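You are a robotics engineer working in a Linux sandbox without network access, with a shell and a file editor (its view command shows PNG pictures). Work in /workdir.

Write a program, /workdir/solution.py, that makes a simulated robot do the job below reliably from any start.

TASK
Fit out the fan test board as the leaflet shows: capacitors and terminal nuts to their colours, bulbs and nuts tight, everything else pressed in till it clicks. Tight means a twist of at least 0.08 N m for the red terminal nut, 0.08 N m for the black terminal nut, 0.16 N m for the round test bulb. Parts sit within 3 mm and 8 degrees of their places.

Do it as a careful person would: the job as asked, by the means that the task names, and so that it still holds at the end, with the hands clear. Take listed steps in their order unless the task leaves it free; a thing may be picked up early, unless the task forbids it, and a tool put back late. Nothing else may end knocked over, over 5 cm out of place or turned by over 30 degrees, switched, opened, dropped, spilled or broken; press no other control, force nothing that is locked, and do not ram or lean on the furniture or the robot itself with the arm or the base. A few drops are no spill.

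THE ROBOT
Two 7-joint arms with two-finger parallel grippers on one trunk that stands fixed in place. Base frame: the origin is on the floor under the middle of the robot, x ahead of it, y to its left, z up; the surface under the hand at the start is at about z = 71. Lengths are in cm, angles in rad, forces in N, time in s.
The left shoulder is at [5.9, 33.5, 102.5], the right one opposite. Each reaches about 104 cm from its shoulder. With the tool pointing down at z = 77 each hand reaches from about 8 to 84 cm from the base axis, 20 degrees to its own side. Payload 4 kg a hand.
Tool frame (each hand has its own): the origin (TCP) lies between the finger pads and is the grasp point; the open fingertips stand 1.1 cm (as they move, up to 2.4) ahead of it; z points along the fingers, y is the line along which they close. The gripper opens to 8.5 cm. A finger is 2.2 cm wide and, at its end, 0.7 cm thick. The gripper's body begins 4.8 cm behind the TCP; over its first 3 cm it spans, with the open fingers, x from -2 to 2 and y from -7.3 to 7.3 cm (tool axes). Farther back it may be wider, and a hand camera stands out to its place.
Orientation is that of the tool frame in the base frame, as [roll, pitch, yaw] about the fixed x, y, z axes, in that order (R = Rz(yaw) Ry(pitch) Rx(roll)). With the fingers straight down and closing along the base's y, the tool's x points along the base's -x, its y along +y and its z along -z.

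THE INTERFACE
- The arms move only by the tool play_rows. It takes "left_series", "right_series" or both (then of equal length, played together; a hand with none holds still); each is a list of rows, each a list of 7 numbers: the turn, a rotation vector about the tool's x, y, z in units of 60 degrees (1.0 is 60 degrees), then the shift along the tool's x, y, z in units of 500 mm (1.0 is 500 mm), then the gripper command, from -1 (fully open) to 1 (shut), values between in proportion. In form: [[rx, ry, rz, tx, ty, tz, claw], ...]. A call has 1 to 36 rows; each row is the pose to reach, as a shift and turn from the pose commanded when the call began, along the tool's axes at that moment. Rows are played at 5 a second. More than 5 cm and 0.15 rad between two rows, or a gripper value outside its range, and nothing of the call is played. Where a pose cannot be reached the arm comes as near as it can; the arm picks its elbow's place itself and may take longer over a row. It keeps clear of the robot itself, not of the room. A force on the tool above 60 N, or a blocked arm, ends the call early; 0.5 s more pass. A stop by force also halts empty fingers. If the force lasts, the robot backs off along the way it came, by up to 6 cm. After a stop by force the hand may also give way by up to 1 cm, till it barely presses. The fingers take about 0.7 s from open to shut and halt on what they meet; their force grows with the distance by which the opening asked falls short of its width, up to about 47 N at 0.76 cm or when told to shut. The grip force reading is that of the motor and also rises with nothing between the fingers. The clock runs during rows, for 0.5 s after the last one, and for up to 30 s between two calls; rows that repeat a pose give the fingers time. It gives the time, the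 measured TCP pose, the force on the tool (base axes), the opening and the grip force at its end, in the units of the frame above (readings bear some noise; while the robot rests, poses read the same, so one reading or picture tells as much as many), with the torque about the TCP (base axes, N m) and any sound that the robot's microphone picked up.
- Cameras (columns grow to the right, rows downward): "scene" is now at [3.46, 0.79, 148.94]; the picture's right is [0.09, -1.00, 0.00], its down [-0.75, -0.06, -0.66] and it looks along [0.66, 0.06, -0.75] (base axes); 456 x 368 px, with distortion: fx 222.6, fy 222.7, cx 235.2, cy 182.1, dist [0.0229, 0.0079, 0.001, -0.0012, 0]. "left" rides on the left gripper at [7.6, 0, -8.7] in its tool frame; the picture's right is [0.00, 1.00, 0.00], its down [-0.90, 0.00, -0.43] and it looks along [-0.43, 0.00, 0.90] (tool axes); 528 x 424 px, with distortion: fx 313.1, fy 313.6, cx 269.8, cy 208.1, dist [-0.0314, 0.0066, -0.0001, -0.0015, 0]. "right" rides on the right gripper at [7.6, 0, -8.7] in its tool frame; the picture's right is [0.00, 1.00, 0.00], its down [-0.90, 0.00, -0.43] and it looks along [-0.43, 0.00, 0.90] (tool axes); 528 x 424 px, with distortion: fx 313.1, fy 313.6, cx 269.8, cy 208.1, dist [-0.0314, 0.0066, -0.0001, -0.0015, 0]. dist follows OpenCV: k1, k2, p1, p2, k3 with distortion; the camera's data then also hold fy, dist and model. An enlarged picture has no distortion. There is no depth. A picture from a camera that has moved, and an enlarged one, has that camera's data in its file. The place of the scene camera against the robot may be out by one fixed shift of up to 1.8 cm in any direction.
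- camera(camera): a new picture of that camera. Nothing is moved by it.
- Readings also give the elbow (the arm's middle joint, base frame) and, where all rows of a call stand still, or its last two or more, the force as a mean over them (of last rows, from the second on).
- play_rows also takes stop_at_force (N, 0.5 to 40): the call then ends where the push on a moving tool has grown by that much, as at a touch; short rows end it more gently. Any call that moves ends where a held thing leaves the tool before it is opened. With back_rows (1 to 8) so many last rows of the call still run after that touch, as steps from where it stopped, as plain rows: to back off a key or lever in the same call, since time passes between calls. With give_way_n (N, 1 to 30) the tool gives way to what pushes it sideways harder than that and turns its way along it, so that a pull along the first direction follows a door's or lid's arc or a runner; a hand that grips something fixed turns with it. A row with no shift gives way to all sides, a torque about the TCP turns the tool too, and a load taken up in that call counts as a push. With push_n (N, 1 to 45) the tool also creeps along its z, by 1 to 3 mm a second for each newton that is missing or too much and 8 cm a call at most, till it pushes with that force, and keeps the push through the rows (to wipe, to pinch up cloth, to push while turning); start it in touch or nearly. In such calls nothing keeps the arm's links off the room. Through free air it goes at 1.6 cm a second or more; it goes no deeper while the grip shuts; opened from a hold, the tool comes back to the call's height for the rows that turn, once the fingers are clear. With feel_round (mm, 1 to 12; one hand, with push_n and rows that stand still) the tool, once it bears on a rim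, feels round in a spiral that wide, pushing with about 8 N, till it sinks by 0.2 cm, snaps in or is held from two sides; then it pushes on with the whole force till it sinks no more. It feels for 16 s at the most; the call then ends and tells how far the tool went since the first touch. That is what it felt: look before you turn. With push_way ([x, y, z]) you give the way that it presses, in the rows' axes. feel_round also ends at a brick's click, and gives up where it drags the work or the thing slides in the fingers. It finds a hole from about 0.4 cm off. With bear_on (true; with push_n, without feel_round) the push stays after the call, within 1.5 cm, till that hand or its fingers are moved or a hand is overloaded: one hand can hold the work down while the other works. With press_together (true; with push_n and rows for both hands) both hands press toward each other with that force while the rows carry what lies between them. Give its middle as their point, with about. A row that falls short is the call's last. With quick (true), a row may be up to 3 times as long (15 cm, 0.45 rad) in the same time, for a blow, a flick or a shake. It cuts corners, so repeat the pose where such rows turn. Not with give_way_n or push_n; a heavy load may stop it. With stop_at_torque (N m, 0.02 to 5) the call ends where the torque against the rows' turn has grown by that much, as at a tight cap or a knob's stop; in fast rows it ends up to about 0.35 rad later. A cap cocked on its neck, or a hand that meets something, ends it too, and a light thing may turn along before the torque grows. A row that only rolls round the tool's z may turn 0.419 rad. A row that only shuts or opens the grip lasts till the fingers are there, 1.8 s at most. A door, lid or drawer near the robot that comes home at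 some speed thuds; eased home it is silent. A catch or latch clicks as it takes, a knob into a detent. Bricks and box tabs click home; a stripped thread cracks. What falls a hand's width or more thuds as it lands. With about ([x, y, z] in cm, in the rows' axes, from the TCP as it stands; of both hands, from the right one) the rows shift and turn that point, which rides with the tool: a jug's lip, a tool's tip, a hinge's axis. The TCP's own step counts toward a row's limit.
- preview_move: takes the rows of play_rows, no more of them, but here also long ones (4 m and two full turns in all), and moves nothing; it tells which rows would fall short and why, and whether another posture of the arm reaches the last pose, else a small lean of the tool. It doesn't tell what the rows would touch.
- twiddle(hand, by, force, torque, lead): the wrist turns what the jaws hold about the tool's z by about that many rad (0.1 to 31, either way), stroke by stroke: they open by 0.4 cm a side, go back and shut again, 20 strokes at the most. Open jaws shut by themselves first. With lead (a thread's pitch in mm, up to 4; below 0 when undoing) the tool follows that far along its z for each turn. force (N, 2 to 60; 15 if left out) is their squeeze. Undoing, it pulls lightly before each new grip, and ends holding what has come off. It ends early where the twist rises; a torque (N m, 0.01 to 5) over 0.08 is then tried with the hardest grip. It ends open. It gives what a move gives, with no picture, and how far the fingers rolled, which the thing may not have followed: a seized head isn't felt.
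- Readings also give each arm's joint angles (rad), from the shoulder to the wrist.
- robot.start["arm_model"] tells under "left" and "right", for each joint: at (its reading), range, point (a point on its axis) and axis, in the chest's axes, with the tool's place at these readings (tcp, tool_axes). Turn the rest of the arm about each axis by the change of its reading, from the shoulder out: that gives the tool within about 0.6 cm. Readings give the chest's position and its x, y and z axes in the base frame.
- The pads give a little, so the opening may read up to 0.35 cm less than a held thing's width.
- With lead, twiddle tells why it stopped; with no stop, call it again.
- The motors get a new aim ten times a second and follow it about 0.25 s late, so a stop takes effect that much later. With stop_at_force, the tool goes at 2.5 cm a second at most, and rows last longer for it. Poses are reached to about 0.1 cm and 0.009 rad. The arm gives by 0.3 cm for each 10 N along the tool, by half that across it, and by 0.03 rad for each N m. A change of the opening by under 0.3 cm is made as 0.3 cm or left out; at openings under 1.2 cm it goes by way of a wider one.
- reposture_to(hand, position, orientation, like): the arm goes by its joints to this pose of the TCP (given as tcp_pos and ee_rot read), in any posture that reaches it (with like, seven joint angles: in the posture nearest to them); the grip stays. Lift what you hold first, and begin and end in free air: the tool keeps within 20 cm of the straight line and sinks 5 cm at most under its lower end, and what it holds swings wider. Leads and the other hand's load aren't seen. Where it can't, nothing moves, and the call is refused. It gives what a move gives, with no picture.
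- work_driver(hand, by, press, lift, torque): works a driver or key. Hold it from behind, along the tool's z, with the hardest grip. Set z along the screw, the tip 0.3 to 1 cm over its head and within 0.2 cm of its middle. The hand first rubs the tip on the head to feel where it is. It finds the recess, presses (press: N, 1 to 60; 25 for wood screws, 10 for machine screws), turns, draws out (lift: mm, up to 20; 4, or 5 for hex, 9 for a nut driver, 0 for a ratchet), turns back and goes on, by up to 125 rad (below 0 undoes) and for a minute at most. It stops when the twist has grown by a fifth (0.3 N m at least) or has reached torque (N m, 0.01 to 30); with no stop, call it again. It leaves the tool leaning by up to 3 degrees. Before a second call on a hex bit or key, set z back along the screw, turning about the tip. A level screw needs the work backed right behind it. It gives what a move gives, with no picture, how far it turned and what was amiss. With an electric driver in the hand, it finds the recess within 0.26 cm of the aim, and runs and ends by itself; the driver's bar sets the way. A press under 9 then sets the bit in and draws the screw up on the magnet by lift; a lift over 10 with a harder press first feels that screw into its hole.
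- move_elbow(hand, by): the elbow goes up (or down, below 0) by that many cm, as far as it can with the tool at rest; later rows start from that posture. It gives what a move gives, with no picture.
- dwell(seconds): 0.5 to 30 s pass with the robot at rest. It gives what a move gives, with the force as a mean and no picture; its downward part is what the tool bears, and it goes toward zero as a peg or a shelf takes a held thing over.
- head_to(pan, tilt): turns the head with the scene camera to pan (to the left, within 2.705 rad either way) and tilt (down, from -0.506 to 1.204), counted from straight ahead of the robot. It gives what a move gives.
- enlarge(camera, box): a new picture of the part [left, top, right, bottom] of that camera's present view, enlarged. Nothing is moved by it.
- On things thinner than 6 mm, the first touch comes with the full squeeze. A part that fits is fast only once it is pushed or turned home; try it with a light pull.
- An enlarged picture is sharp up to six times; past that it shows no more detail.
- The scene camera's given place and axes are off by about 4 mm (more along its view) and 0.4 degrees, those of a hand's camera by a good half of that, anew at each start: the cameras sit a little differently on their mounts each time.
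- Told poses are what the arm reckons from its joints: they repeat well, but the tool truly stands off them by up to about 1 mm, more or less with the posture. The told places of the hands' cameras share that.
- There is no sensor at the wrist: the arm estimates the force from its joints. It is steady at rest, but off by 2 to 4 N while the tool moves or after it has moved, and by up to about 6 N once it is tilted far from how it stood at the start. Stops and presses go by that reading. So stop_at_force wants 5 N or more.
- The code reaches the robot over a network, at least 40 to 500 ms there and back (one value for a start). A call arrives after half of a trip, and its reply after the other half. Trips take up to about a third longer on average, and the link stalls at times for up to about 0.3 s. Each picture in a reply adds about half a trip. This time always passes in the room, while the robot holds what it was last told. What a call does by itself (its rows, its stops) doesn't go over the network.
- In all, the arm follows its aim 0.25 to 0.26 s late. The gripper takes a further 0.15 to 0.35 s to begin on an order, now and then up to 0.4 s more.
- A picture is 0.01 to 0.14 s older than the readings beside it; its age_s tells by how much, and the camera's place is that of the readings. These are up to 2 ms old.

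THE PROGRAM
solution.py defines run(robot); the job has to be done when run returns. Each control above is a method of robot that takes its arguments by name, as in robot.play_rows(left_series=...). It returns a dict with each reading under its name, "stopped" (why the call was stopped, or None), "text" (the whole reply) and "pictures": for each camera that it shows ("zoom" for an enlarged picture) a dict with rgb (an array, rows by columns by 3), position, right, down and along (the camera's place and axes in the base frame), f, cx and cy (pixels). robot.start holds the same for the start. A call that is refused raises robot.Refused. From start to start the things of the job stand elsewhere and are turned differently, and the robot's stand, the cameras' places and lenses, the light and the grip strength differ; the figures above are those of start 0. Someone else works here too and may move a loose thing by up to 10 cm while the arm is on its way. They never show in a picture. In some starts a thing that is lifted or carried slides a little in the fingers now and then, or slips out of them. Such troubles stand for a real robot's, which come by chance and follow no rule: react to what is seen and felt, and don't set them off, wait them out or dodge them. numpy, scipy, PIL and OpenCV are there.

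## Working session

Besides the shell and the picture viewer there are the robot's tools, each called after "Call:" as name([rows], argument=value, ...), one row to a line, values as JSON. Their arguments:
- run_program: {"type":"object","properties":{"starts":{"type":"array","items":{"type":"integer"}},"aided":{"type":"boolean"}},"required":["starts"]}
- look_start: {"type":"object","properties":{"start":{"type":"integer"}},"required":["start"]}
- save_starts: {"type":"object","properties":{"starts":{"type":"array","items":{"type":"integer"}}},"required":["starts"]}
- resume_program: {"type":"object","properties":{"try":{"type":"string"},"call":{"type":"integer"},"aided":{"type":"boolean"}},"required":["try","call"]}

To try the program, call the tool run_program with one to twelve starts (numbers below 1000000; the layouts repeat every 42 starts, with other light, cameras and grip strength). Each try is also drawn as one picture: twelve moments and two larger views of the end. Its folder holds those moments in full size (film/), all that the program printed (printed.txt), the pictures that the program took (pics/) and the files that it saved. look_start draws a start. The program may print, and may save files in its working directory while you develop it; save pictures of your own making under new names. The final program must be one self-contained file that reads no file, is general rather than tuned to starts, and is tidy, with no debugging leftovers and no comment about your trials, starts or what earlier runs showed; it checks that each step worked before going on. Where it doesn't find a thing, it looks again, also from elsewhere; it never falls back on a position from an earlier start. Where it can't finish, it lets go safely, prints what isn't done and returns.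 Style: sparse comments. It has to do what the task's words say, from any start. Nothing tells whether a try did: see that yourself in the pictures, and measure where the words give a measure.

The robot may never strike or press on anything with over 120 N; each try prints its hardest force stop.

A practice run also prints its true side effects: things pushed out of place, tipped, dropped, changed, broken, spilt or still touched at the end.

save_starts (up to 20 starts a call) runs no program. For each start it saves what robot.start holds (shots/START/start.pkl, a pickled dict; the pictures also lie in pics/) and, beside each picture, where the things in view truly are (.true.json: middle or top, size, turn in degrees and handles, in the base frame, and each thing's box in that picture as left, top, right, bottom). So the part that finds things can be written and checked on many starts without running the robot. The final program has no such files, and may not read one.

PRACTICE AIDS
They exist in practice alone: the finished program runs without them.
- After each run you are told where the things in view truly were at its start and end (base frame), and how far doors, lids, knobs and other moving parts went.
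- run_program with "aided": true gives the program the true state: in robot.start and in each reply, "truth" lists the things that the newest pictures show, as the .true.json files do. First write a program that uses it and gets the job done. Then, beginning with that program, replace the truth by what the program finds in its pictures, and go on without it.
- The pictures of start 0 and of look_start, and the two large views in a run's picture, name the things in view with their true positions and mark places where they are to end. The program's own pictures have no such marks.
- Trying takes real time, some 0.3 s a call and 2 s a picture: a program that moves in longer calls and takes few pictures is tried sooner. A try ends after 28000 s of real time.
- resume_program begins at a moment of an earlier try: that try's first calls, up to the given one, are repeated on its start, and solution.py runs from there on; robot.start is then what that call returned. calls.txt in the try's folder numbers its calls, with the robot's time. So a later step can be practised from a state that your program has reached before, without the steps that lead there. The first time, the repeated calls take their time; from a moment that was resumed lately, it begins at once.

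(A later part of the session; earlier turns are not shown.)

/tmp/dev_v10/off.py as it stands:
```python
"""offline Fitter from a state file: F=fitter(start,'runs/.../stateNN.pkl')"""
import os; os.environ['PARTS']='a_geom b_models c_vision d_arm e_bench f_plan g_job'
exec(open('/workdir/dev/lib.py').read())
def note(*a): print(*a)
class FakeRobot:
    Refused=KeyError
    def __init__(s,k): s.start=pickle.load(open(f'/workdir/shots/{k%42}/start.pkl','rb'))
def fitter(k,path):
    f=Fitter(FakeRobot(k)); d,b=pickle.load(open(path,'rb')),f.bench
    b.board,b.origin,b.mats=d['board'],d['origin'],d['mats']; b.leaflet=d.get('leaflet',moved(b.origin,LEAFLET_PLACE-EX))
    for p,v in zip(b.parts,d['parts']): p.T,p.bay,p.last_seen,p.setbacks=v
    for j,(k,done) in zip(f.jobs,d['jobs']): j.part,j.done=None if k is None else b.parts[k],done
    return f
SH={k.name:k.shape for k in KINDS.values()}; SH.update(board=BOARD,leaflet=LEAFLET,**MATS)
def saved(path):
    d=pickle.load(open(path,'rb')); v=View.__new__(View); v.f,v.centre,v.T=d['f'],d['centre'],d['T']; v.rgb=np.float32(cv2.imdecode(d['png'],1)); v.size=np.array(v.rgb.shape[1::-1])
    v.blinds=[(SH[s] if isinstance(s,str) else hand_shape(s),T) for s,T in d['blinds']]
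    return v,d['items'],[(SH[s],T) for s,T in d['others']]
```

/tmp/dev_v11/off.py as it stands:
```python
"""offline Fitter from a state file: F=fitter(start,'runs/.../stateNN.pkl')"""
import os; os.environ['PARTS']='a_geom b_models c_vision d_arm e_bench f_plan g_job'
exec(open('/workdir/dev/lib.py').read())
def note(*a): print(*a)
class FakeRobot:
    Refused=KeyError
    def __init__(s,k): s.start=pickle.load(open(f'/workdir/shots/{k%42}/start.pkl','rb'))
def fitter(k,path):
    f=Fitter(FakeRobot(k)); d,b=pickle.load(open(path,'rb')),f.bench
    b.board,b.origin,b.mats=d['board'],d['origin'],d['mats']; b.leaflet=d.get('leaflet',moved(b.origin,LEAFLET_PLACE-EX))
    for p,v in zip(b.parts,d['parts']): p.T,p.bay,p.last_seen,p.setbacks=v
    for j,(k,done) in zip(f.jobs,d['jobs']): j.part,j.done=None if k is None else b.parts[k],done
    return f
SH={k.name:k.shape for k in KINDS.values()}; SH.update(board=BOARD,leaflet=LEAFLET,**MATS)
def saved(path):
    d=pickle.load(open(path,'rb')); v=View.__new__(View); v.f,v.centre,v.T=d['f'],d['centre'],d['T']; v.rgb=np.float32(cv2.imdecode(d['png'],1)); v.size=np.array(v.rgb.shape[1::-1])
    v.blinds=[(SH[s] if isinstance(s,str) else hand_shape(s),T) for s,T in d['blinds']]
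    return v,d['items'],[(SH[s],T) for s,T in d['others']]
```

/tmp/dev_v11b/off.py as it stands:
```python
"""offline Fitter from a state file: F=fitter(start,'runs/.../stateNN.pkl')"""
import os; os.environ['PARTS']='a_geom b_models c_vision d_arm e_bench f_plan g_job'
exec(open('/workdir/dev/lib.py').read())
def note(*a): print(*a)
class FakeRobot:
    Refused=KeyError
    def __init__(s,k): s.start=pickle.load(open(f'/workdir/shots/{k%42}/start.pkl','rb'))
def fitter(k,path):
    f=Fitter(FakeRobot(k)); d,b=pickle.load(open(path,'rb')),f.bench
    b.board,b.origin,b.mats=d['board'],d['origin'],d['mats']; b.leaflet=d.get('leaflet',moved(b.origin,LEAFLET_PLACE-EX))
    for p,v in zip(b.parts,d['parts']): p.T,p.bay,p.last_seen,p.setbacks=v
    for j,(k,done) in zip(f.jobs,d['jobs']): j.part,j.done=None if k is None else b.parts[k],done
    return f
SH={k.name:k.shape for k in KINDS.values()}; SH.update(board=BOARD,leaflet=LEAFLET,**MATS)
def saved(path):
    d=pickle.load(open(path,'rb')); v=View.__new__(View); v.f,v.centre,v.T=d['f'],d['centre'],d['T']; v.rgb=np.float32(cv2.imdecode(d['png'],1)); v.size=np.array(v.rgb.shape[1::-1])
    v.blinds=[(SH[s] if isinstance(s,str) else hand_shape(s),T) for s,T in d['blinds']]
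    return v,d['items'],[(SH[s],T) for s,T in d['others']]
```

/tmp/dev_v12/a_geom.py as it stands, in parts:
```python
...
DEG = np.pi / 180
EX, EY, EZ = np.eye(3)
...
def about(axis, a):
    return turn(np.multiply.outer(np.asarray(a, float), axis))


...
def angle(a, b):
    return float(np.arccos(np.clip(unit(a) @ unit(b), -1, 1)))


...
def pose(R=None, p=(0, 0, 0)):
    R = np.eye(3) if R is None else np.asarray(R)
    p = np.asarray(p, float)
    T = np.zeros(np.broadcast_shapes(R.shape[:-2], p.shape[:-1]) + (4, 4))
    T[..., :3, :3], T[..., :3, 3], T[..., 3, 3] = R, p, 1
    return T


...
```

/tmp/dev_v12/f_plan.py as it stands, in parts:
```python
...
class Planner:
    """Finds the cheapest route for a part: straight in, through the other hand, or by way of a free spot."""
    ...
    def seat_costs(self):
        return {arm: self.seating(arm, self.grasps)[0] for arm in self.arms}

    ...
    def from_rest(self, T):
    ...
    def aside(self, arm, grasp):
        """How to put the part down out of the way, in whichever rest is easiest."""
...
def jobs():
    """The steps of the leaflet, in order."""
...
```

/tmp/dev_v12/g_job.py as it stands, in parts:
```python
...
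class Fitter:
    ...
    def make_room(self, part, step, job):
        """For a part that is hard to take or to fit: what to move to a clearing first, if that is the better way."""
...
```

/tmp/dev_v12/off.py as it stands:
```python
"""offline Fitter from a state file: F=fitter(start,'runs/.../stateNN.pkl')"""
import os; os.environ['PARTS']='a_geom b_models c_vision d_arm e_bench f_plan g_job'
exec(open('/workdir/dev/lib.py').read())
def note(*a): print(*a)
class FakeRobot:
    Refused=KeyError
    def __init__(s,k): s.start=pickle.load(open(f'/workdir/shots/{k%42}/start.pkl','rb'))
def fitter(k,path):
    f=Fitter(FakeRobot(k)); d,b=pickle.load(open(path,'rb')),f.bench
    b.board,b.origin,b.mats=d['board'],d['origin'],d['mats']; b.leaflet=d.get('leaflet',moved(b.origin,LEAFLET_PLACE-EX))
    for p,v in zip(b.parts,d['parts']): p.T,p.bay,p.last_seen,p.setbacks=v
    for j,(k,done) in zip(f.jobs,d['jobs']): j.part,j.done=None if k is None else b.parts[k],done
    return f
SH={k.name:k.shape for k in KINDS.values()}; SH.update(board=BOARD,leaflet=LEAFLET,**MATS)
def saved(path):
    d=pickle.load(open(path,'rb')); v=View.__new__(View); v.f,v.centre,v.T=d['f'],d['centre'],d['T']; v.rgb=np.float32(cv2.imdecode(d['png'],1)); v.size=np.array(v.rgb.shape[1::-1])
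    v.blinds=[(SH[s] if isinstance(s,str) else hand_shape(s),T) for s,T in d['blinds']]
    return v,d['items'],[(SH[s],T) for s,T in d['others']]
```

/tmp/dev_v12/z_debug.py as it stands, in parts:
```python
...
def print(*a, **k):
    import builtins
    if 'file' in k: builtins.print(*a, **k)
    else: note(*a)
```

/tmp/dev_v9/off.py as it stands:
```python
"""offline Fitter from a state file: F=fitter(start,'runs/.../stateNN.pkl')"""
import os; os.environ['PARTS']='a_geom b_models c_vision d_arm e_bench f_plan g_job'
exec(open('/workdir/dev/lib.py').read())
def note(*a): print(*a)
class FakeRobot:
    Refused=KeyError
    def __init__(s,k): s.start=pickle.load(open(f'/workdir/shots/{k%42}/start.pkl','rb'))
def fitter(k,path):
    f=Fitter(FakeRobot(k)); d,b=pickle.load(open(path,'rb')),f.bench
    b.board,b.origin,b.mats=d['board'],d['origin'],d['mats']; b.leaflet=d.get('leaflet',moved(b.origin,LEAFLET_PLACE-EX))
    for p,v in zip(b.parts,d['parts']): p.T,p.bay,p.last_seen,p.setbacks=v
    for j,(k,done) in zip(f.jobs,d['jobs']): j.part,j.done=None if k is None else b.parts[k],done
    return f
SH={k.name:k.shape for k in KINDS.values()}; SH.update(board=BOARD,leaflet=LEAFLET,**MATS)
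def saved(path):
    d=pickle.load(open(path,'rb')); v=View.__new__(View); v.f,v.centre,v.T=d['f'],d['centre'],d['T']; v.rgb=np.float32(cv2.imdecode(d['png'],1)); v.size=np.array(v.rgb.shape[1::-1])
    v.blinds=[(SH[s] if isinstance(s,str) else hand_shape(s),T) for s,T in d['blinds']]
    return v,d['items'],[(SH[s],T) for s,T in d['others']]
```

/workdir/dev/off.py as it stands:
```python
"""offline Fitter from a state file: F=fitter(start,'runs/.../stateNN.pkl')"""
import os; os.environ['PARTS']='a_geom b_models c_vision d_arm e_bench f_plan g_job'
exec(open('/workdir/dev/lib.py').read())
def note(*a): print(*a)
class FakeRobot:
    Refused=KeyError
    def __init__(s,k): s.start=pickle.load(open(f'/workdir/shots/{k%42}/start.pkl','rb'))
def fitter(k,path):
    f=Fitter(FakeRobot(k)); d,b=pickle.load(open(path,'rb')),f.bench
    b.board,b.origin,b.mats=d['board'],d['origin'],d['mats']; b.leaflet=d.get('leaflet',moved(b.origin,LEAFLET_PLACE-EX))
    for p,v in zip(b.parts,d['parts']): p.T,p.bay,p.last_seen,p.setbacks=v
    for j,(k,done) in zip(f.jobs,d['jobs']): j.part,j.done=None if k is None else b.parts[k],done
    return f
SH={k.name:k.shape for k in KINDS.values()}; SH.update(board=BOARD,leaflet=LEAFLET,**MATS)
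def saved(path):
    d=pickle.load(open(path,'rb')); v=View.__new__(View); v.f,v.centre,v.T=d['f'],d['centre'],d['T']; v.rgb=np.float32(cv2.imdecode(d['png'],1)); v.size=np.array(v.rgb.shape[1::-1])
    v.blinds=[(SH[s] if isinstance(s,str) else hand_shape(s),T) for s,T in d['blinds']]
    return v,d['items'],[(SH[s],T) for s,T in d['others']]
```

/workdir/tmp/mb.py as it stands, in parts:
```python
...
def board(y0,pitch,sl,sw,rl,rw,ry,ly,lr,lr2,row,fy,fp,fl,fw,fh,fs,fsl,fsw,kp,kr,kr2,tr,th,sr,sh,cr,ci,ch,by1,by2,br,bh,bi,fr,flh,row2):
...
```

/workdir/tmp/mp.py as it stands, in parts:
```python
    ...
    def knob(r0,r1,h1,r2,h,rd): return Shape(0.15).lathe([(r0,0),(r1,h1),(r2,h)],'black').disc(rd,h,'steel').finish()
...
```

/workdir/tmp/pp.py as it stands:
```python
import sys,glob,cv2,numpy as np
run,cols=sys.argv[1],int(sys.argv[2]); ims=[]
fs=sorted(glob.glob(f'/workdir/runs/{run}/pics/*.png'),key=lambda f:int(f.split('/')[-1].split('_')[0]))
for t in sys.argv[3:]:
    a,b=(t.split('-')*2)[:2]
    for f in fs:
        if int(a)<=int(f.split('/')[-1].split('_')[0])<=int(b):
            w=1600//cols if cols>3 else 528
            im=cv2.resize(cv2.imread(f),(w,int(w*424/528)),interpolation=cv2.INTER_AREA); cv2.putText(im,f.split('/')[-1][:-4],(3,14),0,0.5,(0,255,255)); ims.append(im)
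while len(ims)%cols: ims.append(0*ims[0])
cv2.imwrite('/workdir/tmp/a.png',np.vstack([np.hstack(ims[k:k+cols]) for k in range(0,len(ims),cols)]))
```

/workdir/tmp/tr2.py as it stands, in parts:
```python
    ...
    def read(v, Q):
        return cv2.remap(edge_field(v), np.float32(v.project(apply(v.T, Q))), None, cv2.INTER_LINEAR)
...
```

View /workdir/tmp/a.png

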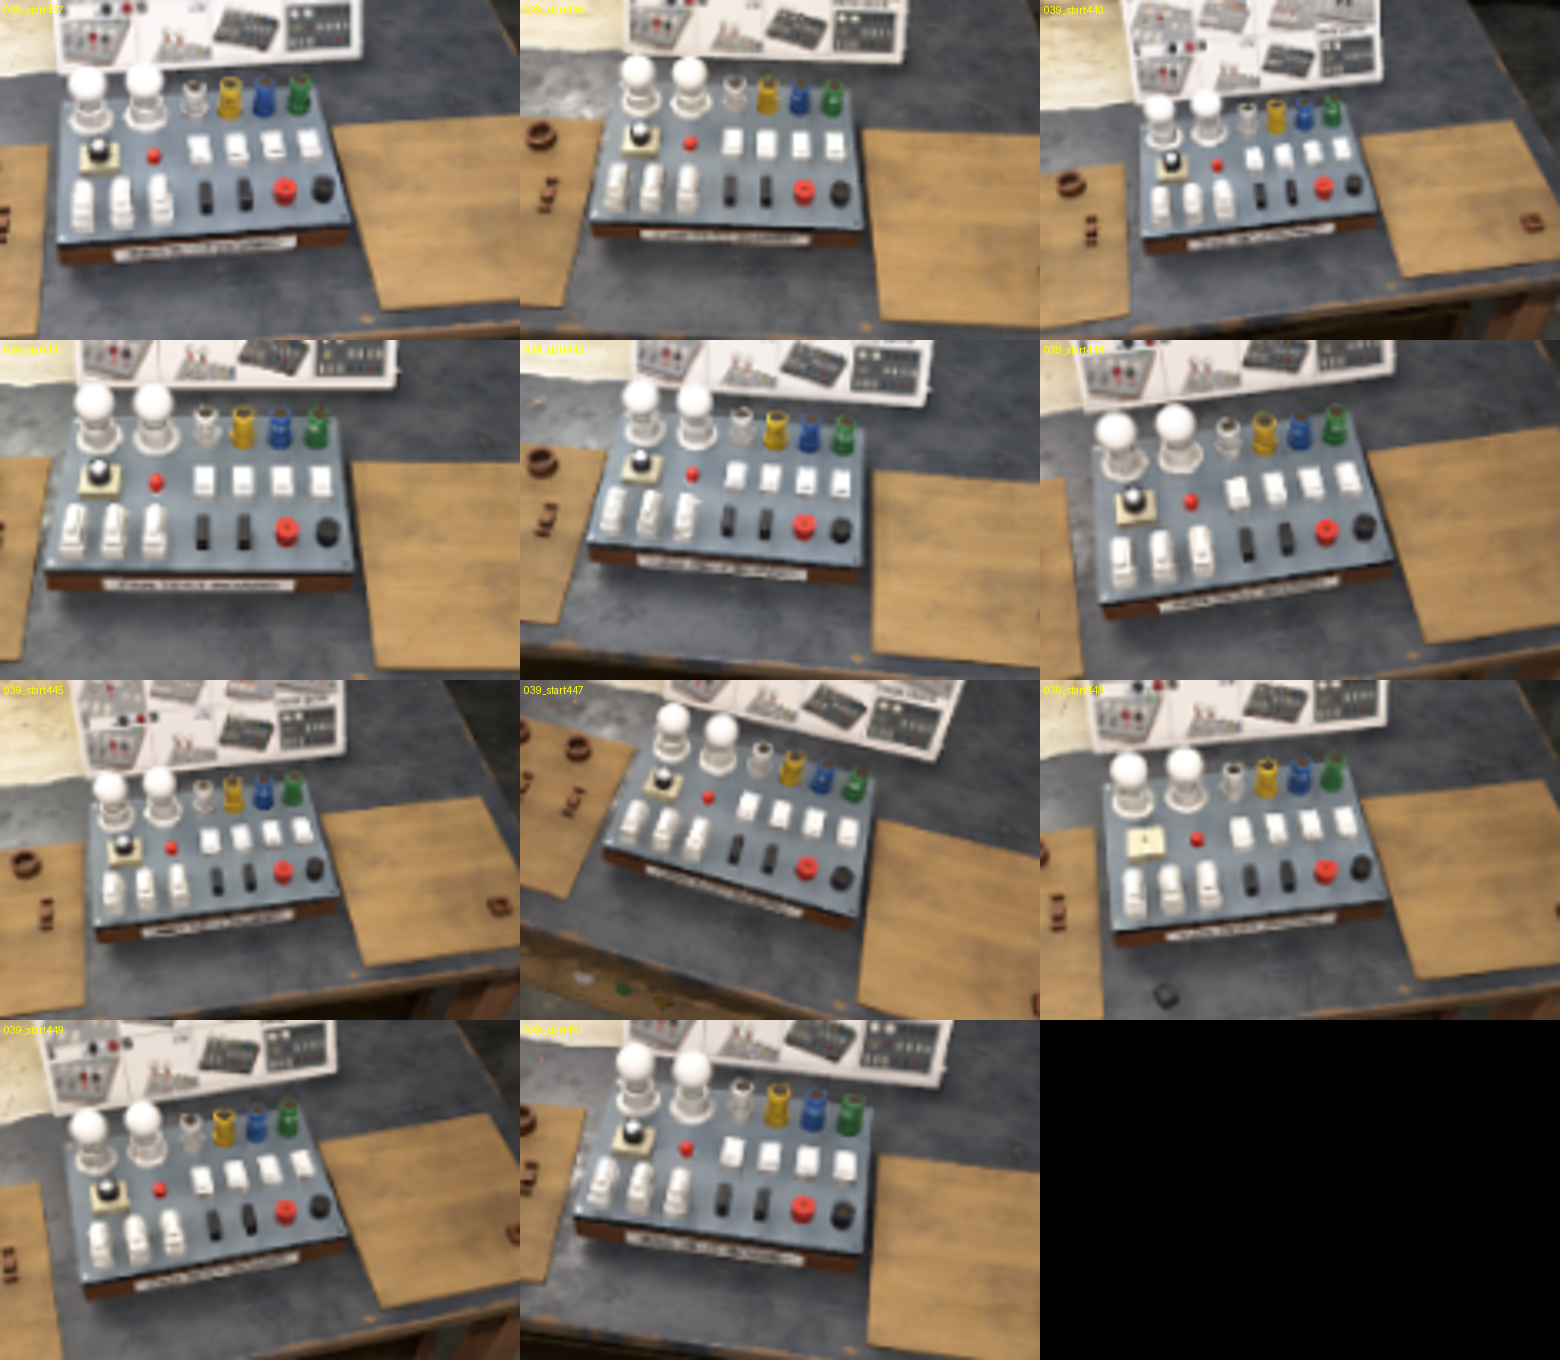

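```bash
cd /workdir && ls runs | grep -E "start(28|70|112|154|196)$"; ls runs/*_start28/dbg/state0*.pkl 2>/dev/null | tail -12; cat dev/d_arm.py
```

```text
023_start28
026_start70
027_start70
028_start70
031_start154
031_start196
runs/023_start28/dbg/state00.pkl
runs/023_start28/dbg/state01.pkl
runs/023_start28/dbg/state02.pkl
runs/023_start28/dbg/state03.pkl
runs/023_start28/dbg/state04.pkl
runs/023_start28/dbg/state05.pkl
runs/023_start28/dbg/state06.pkl
runs/023_start28/dbg/state07.pkl
runs/023_start28/dbg/state08.pkl
runs/023_start28/dbg/state09.pkl


# ---------------------------------------------------------------- arms

class Setback(Exception):
    """A step did not work; the part is to be tried afresh."""


class Missing(Setback):
    """A part is nowhere to be seen."""


def zyz(R):
    return (np.arctan2(R[..., 1, 2], R[..., 0, 2]), np.arccos(R[..., 2, 2].clip(-1, 1)),
            np.arctan2(R[..., 2, 1], -R[..., 2, 0]))


class Linkage:
    """Closed-form kinematics of one arm, taken as ball, hinge and ball."""

    SWIVELS = np.radians([0, 12, 24, 36, 48, 60, 72])

    def __init__(self, model, chest):
        points, axes = np.array(model["point"]), np.array(model["axis"])
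        self.shoulder = np.array([*points[0, :2], points[1, 2]]) + chest
        self.side = np.sign(self.shoulder[1])
        self.upper, self.fore = np.linalg.norm(points[3] - points[1]), np.linalg.norm(points[5] - points[3])
        self.hand = np.linalg.norm(model["tcp"] - points[5])
        self.limits = np.array(model["range"])[:, 1]
        R, self.signs = np.eye(3), []
        for k, (axis, q) in enumerate(zip(axes, model["at"])):
            self.signs.append(np.sign((R.T @ axis)[1 if k % 2 else 2]))
            R = turn(unit(axis) * q) @ R
        self.signs = np.array(self.signs)
        self.mount = R.T @ np.array(model["tool_axes"]).T

    def forward(self, q):
        """The tool's pose, the elbow and the wrist."""
        R, frames = np.eye(3), []
        for k in range(7):
            R = R @ about(EY if k % 2 else EZ, q[..., k] * self.signs[k])
            frames.append(R)
        elbow = self.shoulder + frames[2][..., 2] * self.upper
        wrist = elbow + frames[4][..., 2] * self.fore
        return pose(R @ self.mount, wrist + R[..., 2] * self.hand), elbow, wrist

    def is_usual(self, q):
        """Whether the joints stand as solve would have them: the wrist not folded over, the shoulder not wound up."""
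        return q[5] * self.signs[5] > -0.7 and q[1] * self.signs[1] > -0.3 and np.all(np.abs(q[[0, 2]]) < 2.9)

    def is_steady(self, T):
        """For each tool pose, whether the wrist keeps clear of where it would flip round."""
        q, strain = self.solve(T)
        return (strain < 0.85) & (q[:, 5] * self.signs[5] > 0.5)

    def solve(self, T):
        """For each tool pose, the easiest joint angles and their strain; 1 or more is out of reach."""
        T = np.asarray(T).reshape(-1, 1, 4, 4)
        line = T[..., :3, 3] - T[..., :3, 2] * self.hand - self.shoulder
        length = np.linalg.norm(line, axis=-1, keepdims=True)
        span, line = length.clip(20, self.upper + self.fore - 0.01), line / length
        up = unit(EZ - line * line[..., 2:])
        out = np.cos(self.SWIVELS)[:, None] * up + np.sin(self.SWIVELS)[:, None] * self.side * np.cross(up, line)
        cos = (self.upper ** 2 + span ** 2 - self.fore ** 2) / (2 * self.upper * span)
        u = line * cos + out * np.sqrt(1 - cos ** 2)
        f, n = unit(line * span - u * self.upper), np.cross(out, line)
        U, F = (np.stack([np.cross(n, a), n, a], -1) for a in (u, f))
        q = np.stack([*zyz(U), np.arccos((u * f).sum(-1).clip(-1, 1)),
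                      *zyz(np.swapaxes(F, -1, -2) @ T[..., :3, :3] @ self.mount.T)], -1) * self.signs
        room = self.limits - np.abs(q)
        strain = np.max([(length[..., 0] - self.upper - self.fore + 5.5) / 4 + 0 * room[..., 0],
                         (0.45 - room[..., 5]) / 0.35, (0.6 - np.abs(q[..., 5])) / 0.35, (0.4 - room[..., 3]) / 0.3,
                         (0.65 - room[..., 6]) / 0.45, (0.65 - room[..., 4]) / 0.4, (0.5 - room[..., 1]) / 0.4,
                         (0.35 - np.abs(q[..., 1])) / 0.25], 0).clip(0)
        best = (strain + 0.5 * (self.SWIVELS - 0.1) ** 2).argmin(1)
        rows = np.arange(len(q))
        return q[rows, best], strain[rows, best]


FINGERS_DOWN = np.diag([1.0, -1, -1])
ROW_SHIFT, ROW_TURN = 4.0, 0.13


def line_to(start, goal, step=ROW_SHIFT):
    length, turned = gap(start, goal)
    n = int(max(length / step, turned / ROW_TURN)) + 1
    return [between(start, goal, k / n) for k in range(1, n + 1)]


class Arm:
    """An arm with its gripper and its camera. Part and grasp tell what it holds, and how; sight is the picture
    that the grasp was measured in, and doubt what has happened since."""

    def __init__(self, robot, side, readings):
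        self.robot, self.side, self.readings = robot, side, readings
        self.link = Linkage(robot.start["arm_model"][side], np.array(robot.start["chest position"]))
        self.lens = robot.start["pictures"][side]
        self.mount, self.balance = inv(self.T) @ told_pose(self.lens), np.ones(3)
        self.rest = pose(FINGERS_DOWN, (36, 48 * self.link.side, 102))
        self.opening = 8.5
        self.part = self.grasp = self.planned = self.sight = self.doubt = None

    def reading(self, name):
        return np.array(self.readings[f"{self.side}_{name}"])

    @property
    def T(self):
        return pose(Rotation.from_euler("xyz", self.reading("ee_rot")).as_matrix(), self.reading("tcp_pos"))

    @property
    def width(self):
        return float(self.reading("gripper_width"))

    @property
    def roll_left(self):
        """How much farther the wrist can safely roll clockwise."""
        return self.link.limits[6] - 0.3 - self.reading("joint angles")[6] * self.link.signs[6]

    @property
    def load(self):
        """The pose of the held part."""
        return self.T @ inv(self.grasp.G)

    @property
    def pinches(self):
        return self.width > max(0.5, self.opening + 0.15, self.grasp.width - 1.3)

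    @property
    def blind(self):
        return hand_shape(round(self.width, 1)), self.T

    def call(self, control, **arguments):
        try:
            reply = getattr(self.robot, control)(**arguments)
        except self.robot.Refused as refusal:
            note('REFUSED', control, refusal)  #D
            raise Setback(f"{control} was refused: {refusal}") from None
        self.readings.update(reply)
        called(self, control, arguments, reply)  #D
        self.readings["clicked"] |= any(sound in str(reply.get("heard")) for sound in ("snap", "click"))
        if self.part and (not self.pinches or "left the tool" in str(reply["stopped"])):
            raise Setback(f"the {self.part.kind.name} slipped")
        return reply

    def play(self, poses, **options):
        """Takes the tool through the poses; gives why it did not get to the end, or None."""
        for k in range(0, len(poses), 36):
            steps = inv(self.T) @ np.array(poses[k:k + 36])
            rows = np.c_[rotvec(steps[:, :3, :3]) / (60 * DEG), steps[:, :3, 3] / 50,
                         np.full(len(steps), 1 - min(self.opening, 8.5) / 4.25)]
            reply = self.call("play_rows", **{self.side + "_series": rows.tolist()}, **options)
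            if reply["stopped"] or any("out of reach" in key for key in reply):
                return reply["stopped"] or "out of reach"
        return None

    def move(self, goal, step=ROW_SHIFT, **options):
        return self.play(line_to(self.T, goal, step), **options)

    def creep(self, goal, step=0.5, force=8):
        """Goes straight to the goal or till it touches something; tells whether it got there."""
        return not self.move(goal, step, stop_at_force=force) or gap(self.T, goal)[0] < 0.25

    def grip(self, opening):
        self.opening = opening
        self.play([self.T])

    def push(self, force, poses, **options):
        """Goes through the poses while pressing straight down."""
        return self.play(poses, push_n=force, push_way=(-self.T[2, :3]).tolist(), **options)

    def press(self, force):
        """Presses on the spot, giving way sideways so that nothing gets cocked."""
        self.push(force, [self.T] * 8, give_way_n=3)

    def is_held_down(self):
        """Pulls lightly; tells whether what is in the fingers stayed where it is."""
        low = self.T
        self.move(moved(low, 0.5 * EZ), 0.15)
        note('  PULL rose', self.T[2, 3] - low[2, 3], self.reading('contact_force'))  #D
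        if self.T[2, 3] - low[2, 3] > 0.22:
            return False
        self.move(moved(self.T, -0.4 * EZ), 0.2)
        return True

    def lower_load(self, by):
        """Takes the held part to hang lower in the fingers than was thought."""
        T, view = moved(self.load, -by * EZ), self.sight[0]
        self.grasp = Grasps(inv(T) @ self.T, self.grasp.width, self.grasp.flaw)
        self.sight = view, view.T @ inv(self.T @ self.mount) @ T

    def cloud(self):
        clouds = [hand_cloud(round(2 * w) / 2, 0.0) for w in (self.width, self.width if self.part else self.opening)]
        if self.part:
            clouds.append(apply(inv(self.grasp.G), self.part.shape.points))
        return np.float32(np.vstack(clouds))

    def path(self, goal, relief):
        """Poses along which the joints turn evenly, raised so as to pass over everything."""
        start, share = self.T, np.linspace(0, 1, 61)
        joints = self.reading("joint angles")
        swept = self.link.forward(joints + share[:, None] * (self.link.solve(goal)[0][0] - joints))[0]
        first, last = inv(swept[0]) @ start, inv(swept[-1]) @ goal
        P = np.array([T @ between(first, last, t) for T, t in zip(swept, share)])
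        if self.part:  # away from the table's edges, in case the part slips
            inland = P.copy()
            inland[:, :2, 3] = np.maximum(P[:, :2, 3], np.minimum(P[[0, -1], :2, 3].min(0), relief.inland))
            P = inland if self.link.solve(inland)[1].max() <= max(0.85, self.link.solve(P)[1].max()) else P
        run = np.cumsum([0] + [np.dot(gap(A, B), (1, 12)) for A, B in zip(P, P[1:])])
        least = P[:, 2, 3] + relief.lift(P, self.cloud())
        P[:, 2, 3] = np.maximum(P[:, 2, 3], ((least - 1e3 * (least < P[:, 2, 3] + 1e-3))
                                             - 0.7 * (np.abs(run - run[:, None]) - 1).clip(0)).max(1))
        rows = np.cumsum([0] + [max(np.divide(gap(A, B), (ROW_SHIFT, ROW_TURN))) + 1e-6 for A, B in zip(P, P[1:])])
        marks = np.interp(np.linspace(0, rows[-1], int(rows[-1]) + 2), rows, np.arange(len(P)) * (1 - 1e-9))
        poses = [between(P[int(m)], P[int(m) + 1], m % 1) for m in marks]
        if gap(start, P[0])[0] > 0.3:
            poses = line_to(start, P[0], 3) + poses
        return poses + line_to(P[-1], goal, 2)

    def travel(self, goal, relief):
        """Goes to the goal through free air; tells whether it got there."""
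        for attempt in range(3):
            if attempt == 2 or not self.link.is_usual(self.reading("joint angles")):
                self.unwind(goal, relief)
            why = self.play(self.path(goal, relief))
            if why and why != "out of reach":
                raise Setback(f"the {self.side} arm was stopped on its way: {why}")
            if np.all(np.less(gap(self.T, goal), (0.6, 0.04))):
                return True
        return False

    def unwind(self, goal, relief):
        """Changes, well above the bench, to the posture that suits the goal."""
        def aloft(T):
            return moved(T, EZ * relief.lift(T, self.cloud(), 9))

        self.move(aloft(self.T))
        self.move(aloft(moved(self.T, (self.rest - self.T)[:3, 3] * 0.5)))
        goal = aloft(goal)
        with contextlib.suppress(self.robot.Refused):
            self.readings.update(self.robot.reposture_to(
                hand=self.side, position=goal[:3, 3].tolist(), like=self.link.solve(goal)[0][0].tolist(),
                orientation=Rotation.from_matrix(goal[:3, :3]).as_euler("xyz").tolist()))
        note('UNWIND', self.side, gap(self.T, goal), self.reading('joint angles'), self.link.solve(goal))  #D

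    def rise(self, relief):
        """Goes straight up till the hand and its load are above whatever is near."""
        lift = relief.lift(self.T, self.cloud(), 0.5)
        if lift > 0.2:
            self.move(moved(self.T, EZ * lift), 1.5)

    def park(self, relief):
        if gap(self.T, self.rest)[0] > 3:
            self.travel(self.rest, relief)

    def viewpoint(self, eye, target, relief, roll=0):
        """A tool pose with the camera at or near eye and the target well clear of the fingers in its picture."""
        eyes = eye + np.outer(np.arange(0, 25, 4), unit((self.link.shoulder - eye) * (1, 1, 0)))
        R = np.array([swing(EZ, target - e) for e in eyes])[:, None] @ yaws(10) @ swing([0, -0.25, 1], EZ)
        tools = (pose(R, eyes[:, None]) @ inv(self.mount)).reshape(-1, 4, 4)
        strain = self.link.solve(tools)[1]
        turned = np.arccos((tools[:, :3, 0] @ about(EZ, roll * DEG)[:, 0]).clip(-1, 1))
        cost = 2 * strain + 10 * (strain > 0.85) + turned + 0.5 * np.repeat(np.arange(len(eyes)), 36)
        handy = np.argsort(cost)[:40]
        lift = relief.lift(tools[handy], self.cloud())
        k = (cost[handy] + 0.5 * lift).argmin()
        return moved(tools[handy[k]], EZ * lift[k])

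    def view(self, centre=None, radius=0.0, blinds=()):
        """A picture from the hand: all of it, or an enlarged one of what lies within radius of centre."""
        if centre is None:
            picture = self.call("camera", camera=self.side)["pictures"][self.side]
        else:
            x, y, depth = apply(inv(self.T @ self.mount), centre)
            scale, size = self.lens["f"] / max(depth, 1), np.array(self.lens["rgb"].shape[1::-1])
            half = size * np.clip(radius * scale / size[1], 1 / 12, 1 / 2)
            middle = np.clip((x * scale + self.lens["cx"], y * scale + self.lens["cy"]), half, size - half)
            box = [int(v) for v in (*(middle - half), *(middle + half))]
            picture = self.call("enlarge", camera=self.side, box=box)["pictures"]["zoom"]
        return View(picture, self.T @ self.mount, self.balance, [self.blind, *blinds])
```

```bash
cd /workdir && cat > tmp/loop448.py <<'E'
exec(open('/workdir/dev/off.py').read())
np.set_printoptions(suppress=True, precision=2, linewidth=200)
F=fitter(28,'runs/031_start196/dbg/state05.pkl')
b=F.bench; job=F.jobs[5]; knob=next(p for p in b.parts if p.kind.name=='knob')
print('board',b.board[:3,3],'origin',b.origin[:3,3], 'knob', knob.T[:3,3], knob.kind.rests.shape if hasattr(knob.kind.rests,'shape') else len(knob.kind.rests))
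def show(s): 
    if not s.action: return 'none'
    tool=None if s.T is None else s.T@s.grasp.G
    return f"{s.action} {s.arm.side} {s.cost:.1f} w{float(s.grasp.width)} G_z {s.grasp.G[:3,2].round(2)} "+('' if tool is None else f"at {tool[:3,3].round(1)} tilt {angle(tool[:3,2],-EZ)/DEG:.0f}")
for yaw in range(0,360,45):
    for rest in knob.kind.rests:
        if abs(rest[2,2])>0.5: continue
        R=about(EZ,yaw*DEG)@rest; sh=knob.shape
        T=pose(R,np.array([38,-3.5,71.0])+EZ*((sh.middle-sh.points)@rest[2]).max()-R@sh.middle)
        knob.T=T; knob.setbacks=2; knob.bad_holds=[]
        P=Planner(F.arms,b,knob,job); s=P.from_rest(T)
        print('yaw',yaw,'axis',T[:3,2],show(s))
        if s.cost>6.5:
            p,s2=F.make_room(knob,s,job); print('    ->',p.kind.name,show(s2))
            if s2.action=='shift': print('      aside',P.aside(s2.arm,s2.grasp).T[:3,3],P.aside(s2.arm,s2.grasp).T[:3,2])
E
time python3 tmp/loop448.py
```

```text
board [ 55.46 -11.02  75.5 ] origin [ 55.51 -11.02  75.5 ] knob [ 39.47 -20.37  71.01] 3
yaw 0 axis [ 0. -1.  0.] pick left 6.1 w2.54 G_z [-0.97  0.    0.26] at [38.  -2.1 73.9] tilt 15
yaw 45 axis [ 0.71 -0.71  0.  ] pick left 6.1 w2.54 G_z [-0.97  0.    0.26] at [37.  -2.5 73.9] tilt 15
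yaw 90 axis [ 1. -0.  0.] pick left 6.1 w2.54 G_z [-0.97  0.    0.26] at [36.6 -3.5 73.9] tilt 15
yaw 135 axis [0.71 0.71 0.  ] pick left 6.1 w2.54 G_z [-0.97  0.    0.26] at [37.  -4.5 73.9] tilt 15
yaw 180 axis [0. 1. 0.] pick right 6.1 w2.54 G_z [-0.97  0.    0.26] at [38.  -4.9 73.9] tilt 15
yaw 225 axis [-0.71  0.71  0.  ] pick right 6.3 w2.54 G_z [-0.97  0.    0.26] at [38.7 -4.2 74.1] tilt 15
yaw 270 axis [-1.  0.  0.] pick left 6.1 w2.54 G_z [-0.97  0.    0.26] at [39.4 -3.5 73.9] tilt 15
yaw 315 axis [-0.71 -0.71  0.  ] pick left 6.3 w2.54 G_z [-0.97  0.    0.26] at [38.7 -2.8 74.1] tilt 15
real	0m45.746s
user	0m45.833s
sys	0m0.100s
```

```bash
cd /workdir && grep -n "" runs/039_start448/calls.txt | sed -n 370,470p | cut -c1-200; ls runs/039_start448/pics | grep png | sed -n 60,140p | tr '\n' ' '
```

```text
370:370 693.5 s play_rows
371:371 703.1 s play_rows
372:372 704.5 s play_rows
373:373 704.5 s enlarge
374:374 705.8 s play_rows
375:375 706.7 s play_rows
376:376 708.5 s play_rows
377:377 709.8 s play_rows
378:378 709.9 s enlarge
379:379 711.5 s play_rows
380:380 712.7 s play_rows
381:381 712.8 s enlarge
382:382 714.2 s play_rows
383:383 716.6 s play_rows
384:384 717.7 s play_rows
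385:385 719.1 s play_rows
386:386 728.3 s play_rows
387:387 729.7 s play_rows
388:388 729.8 s enlarge
389:389 731.0 s play_rows
390:390 731.9 s play_rows
391:391 733.9 s play_rows
392:392 735.1 s play_rows
393:393 735.1 s enlarge
394:394 736.7 s play_rows
395:395 737.9 s play_rows
396:396 738.0 s enlarge
397:397 739.6 s play_rows
398:398 742.0 s play_rows
399:399 743.1 s play_rows
400:400 744.5 s play_rows
401:401 753.6 s play_rows
402:402 755.0 s play_rows
403:403 755.0 s enlarge
404:404 756.2 s play_rows
405:405 757.2 s play_rows
406:406 759.1 s play_rows
407:407 760.5 s play_rows
408:408 760.5 s enlarge
409:409 762.1 s play_rows
410:410 763.4 s play_rows
411:411 763.4 s enlarge
412:412 765.1 s play_rows
413:413 767.4 s play_rows
414:414 768.6 s play_rows
415:415 770.0 s play_rows
416:416 778.8 s play_rows
417:417 780.2 s play_rows
418:418 780.2 s enlarge
419:419 781.5 s play_rows
420:420 782.4 s play_rows
421:421 784.4 s play_rows
422:422 785.8 s play_rows
423:423 785.8 s enlarge
424:424 787.4 s play_rows
425:425 788.6 s play_rows
426:426 788.7 s enlarge
427:427 790.1 s play_rows
428:428 792.4 s play_rows
429:429 793.5 s play_rows
430:430 794.9 s play_rows
431:431 804.0 s play_rows
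432:432 805.4 s play_rows
433:433 805.5 s enlarge
434:434 806.7 s play_rows
435:435 807.7 s play_rows
436:436 809.4 s play_rows
437:437 810.6 s play_rows
438:438 810.6 s enlarge
439:439 812.2 s play_rows
440:440 813.5 s play_rows
441:441 813.5 s enlarge
442:442 814.9 s play_rows
443:443 817.4 s play_rows
444:444 818.6 s play_rows
445:445 820.0 s play_rows
446:446 828.8 s play_rows
447:447 830.1 s play_rows
448:448 830.2 s enlarge
449:449 831.4 s play_rows
450:450 832.4 s play_rows
451:451 834.3 s play_rows
452:452 835.5 s play_rows
453:453 835.5 s enlarge
454:454 837.1 s play_rows
455:455 838.4 s play_rows
456:456 838.4 s enlarge
457:457 839.9 s play_rows
458:458 842.5 s play_rows
459:459 843.6 s play_rows
460:460 845.0 s play_rows
461:461 853.9 s play_rows
462:462 855.3 s play_rows
463:463 855.4 s enlarge
464:464 856.6 s play_rows
465:465 857.5 s play_rows
466:466 859.5 s play_rows
467:467 860.9 s play_rows
468:468 860.9 s enlarge
469:469 862.5 s play_rows
470:470 863.8 s play_rows
1108_zoom.png 1113_zoom.png 1116_zoom.png 111_zoom.png 1123_zoom.png 1128_zoom.png 1131_zoom.png 1138_zoom.png 1143_zoom.png 1146_zoom.png 1153_zoom.png 1158_zoom.png 115_zoom.png 1162_zoom.png 1169_zoom.png 1174_zoom.png 1177_zoom.png 1184_zoom.png 1189_zoom.png 1192_zoom.png 1199_zoom.png 119_zoom.png 1204_zoom.png 1207_zoom.png 1214_zoom.png 1219_zoom.png 1223_zoom.png 1230_zoom.png 1232_zoom.png 1237_zoom.png 1240_zoom.png 1247_zoom.png 1252_zoom.png 1255_zoom.png 1262_zoom.png 1267_zoom.png 1270_zoom.png 1277_zoom.png 127_zoom.png 1283_zoom.png 1286_zoom.png 1293_zoom.png 1298_zoom.png 129_zoom.png 1301_zoom.png 1308_zoom.png 130_zoom.png 1313_zoom.png 1316_zoom.png 1323_zoom.png 1328_zoom.png 132_zoom.png 1331_zoom.png 1338_zoom.png 133_zoom.png 1343_zoom.png 1346_zoom.png 1354_zoom.png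 1359_zoom.png 1362_zoom.png 1369_zoom.png 1374_zoom.png 1377_zoom.png 1384_zoom.png 1389_zoom.png 1392_zoom.png 1399_zoom.png 1401_zoom.png 1406_zoom.png 1409_zoom.png 1416_zoom.png 1421_zoom.png 1424_zoom.png 1432_zoom.png 1437_zoom.png 1440_zoom.png 1447_zoom.png 1452_zoom.png 1455_zoom.png 145_zoom.png 1462_zoom.png 
```

```bash
cd /workdir && cat > tmp/loop448.py <<'E'
exec(open('/workdir/dev/off.py').read())
np.set_printoptions(suppress=True, precision=2, linewidth=200)
F=fitter(28,'runs/031_start196/dbg/state05.pkl')
b=F.bench; job=F.jobs[5]; knob=next(p for p in b.parts if p.kind.name=='knob')
def show(s): 
    if not s.action: return 'none'
    tool=None if s.T is None else s.T@s.grasp.G
    return f"{s.action} {s.arm.side} {s.cost:.1f} w{float(s.grasp.width)} G_z {s.grasp.G[:3,2].round(2)} "+('' if tool is None else f"at {tool[:3,3].round(1)} tilt {angle(tool[:3,2],-EZ)/DEG:.0f}")
seat=Planner(F.arms,b,knob,job); arm=F.arms[0]; g=seat.grasps[seat.seat_costs[arm].argmin()]
rest=[r for r in knob.kind.rests if abs(r[2,2])<0.5][0]
for nbad in (0,1,2,3):
    R=about(EZ,90*DEG)@rest; sh=knob.shape
    T=pose(R,np.array([38,-3.5,71.0])+EZ*((sh.middle-sh.points)@rest[2]).max()-R@sh.middle)
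    knob.T=T; knob.setbacks=2; knob.bad_holds=[g]*nbad; knob.shifts=0
    for it in range(3):
        P=Planner(F.arms,b,knob,job); s=P.from_rest(knob.T)
        print('bad',nbad,'it',it,show(s))
        if s.cost<=6.5: break
        p,s2=F.make_room(knob,s,job); print('    ->',p.kind.name,show(s2))
        if s2.action!='shift': break
        knob.T=P.aside(s2.arm,s2.grasp).T; knob.setbacks+=1; knob.shifts+=1; print('      aside',knob.T[:3,3],knob.T[:3,2])
E
time python3 tmp/loop448.py
```

```text
bad 0 it 0 pick left 6.1 w2.54 G_z [-0.97  0.    0.26] at [36.6 -3.5 73.9] tilt 15
bad 1 it 0 pick left 6.8 w2.54 G_z [-0.97  0.    0.26] at [36.6 -3.5 73.9] tilt 15
  ways [(6.8, 'knob'), (4.9, 'knob')]
    -> knob shift left 0.4 w2.54 G_z [1. 0. 0.] at [37.9 -3.5 73.8] tilt 0
      aside [37.96 -4.8  72.27] [-0.5   0.87  0.  ]
bad 1 it 1 pick right 6.8 w2.54 G_z [-0.97  0.    0.26] at [38.2 -5.3 73.9] tilt 15
  ways [(6.8, 'knob'), (4.9, 'knob')]
    -> knob shift left 0.4 w2.54 G_z [1. 0. 0.] at [37.5 -4.1 73.8] tilt 0
      aside [37.96 -4.8  72.27] [-0.5   0.87  0.  ]
bad 1 it 2 pick right 6.8 w2.54 G_z [-0.97  0.    0.26] at [38.2 -5.3 73.9] tilt 15
  ways [(6.8, 'knob'), (4.9, 'knob')]
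    -> knob shift left 0.4 w2.54 G_z [1. 0. 0.] at [37.5 -4.1 73.8] tilt 0
      aside [37.96 -5.8  72.27] [-0.5   0.87  0.  ]
bad 2 it 0 pick left 6.8 w2.54 G_z [-0.97  0.    0.26] at [36.6 -3.5 73.9] tilt 15
  ways [(6.8, 'knob'), (4.9, 'knob')]
    -> knob shift left 0.4 w2.54 G_z [1. 0. 0.] at [37.9 -3.5 73.8] tilt 0
      aside [37.96 -4.8  72.27] [-0.5   0.87  0.  ]
bad 2 it 1 pick right 6.8 w2.54 G_z [-0.97  0.    0.26] at [38.2 -5.3 73.9] tilt 15
  ways [(6.8, 'knob'), (4.9, 'knob')]
    -> knob shift left 0.4 w2.54 G_z [1. 0. 0.] at [37.5 -4.1 73.8] tilt 0
      aside [37.96 -4.8  72.27] [-0.5   0.87  0.  ]
bad 2 it 2 pick right 6.8 w2.54 G_z [-0.97  0.    0.26] at [38.2 -5.3 73.9] tilt 15
  ways [(6.8, 'knob'), (4.9, 'knob')]
    -> knob shift left 0.4 w2.54 G_z [1. 0. 0.] at [37.5 -4.1 73.8] tilt 0
      aside [37.96 -5.8  72.27] [-0.5   0.87  0.  ]
bad 3 it 0 pick left 6.8 w2.54 G_z [-0.97  0.    0.26] at [36.6 -3.5 73.9] tilt 15
  ways [(6.8, 'knob'), (4.9, 'knob')]
    -> knob shift left 0.4 w2.54 G_z [1. 0. 0.] at [37.9 -3.5 73.8] tilt 0
      aside [37.96 -4.8  72.27] [-0.5   0.87  0.  ]
bad 3 it 1 pick right 6.8 w2.54 G_z [-0.97  0.    0.26] at [38.2 -5.3 73.9] tilt 15
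  ways [(6.8, 'knob'), (4.9, 'knob')]
    -> knob shift left 0.4 w2.54 G_z [1. 0. 0.] at [37.5 -4.1 73.8] tilt 0
      aside [37.96 -4.8  72.27] [-0.5   0.87  0.  ]
bad 3 it 2 pick right 6.8 w2.54 G_z [-0.97  0.    0.26] at [38.2 -5.3 73.9] tilt 15
  ways [(6.8, 'knob'), (4.9, 'knob')]
    -> knob shift left 0.4 w2.54 G_z [1. 0. 0.] at [37.5 -4.1 73.8] tilt 0
      aside [37.96 -5.8  72.27] [-0.5   0.87  0.  ]
real	0m21.933s
user	0m22.052s
sys	0m0.072s
```

```bash
cd /workdir && python3 tmp/pp.py 039_start448 5 250-385
```

```text
(no output)
```

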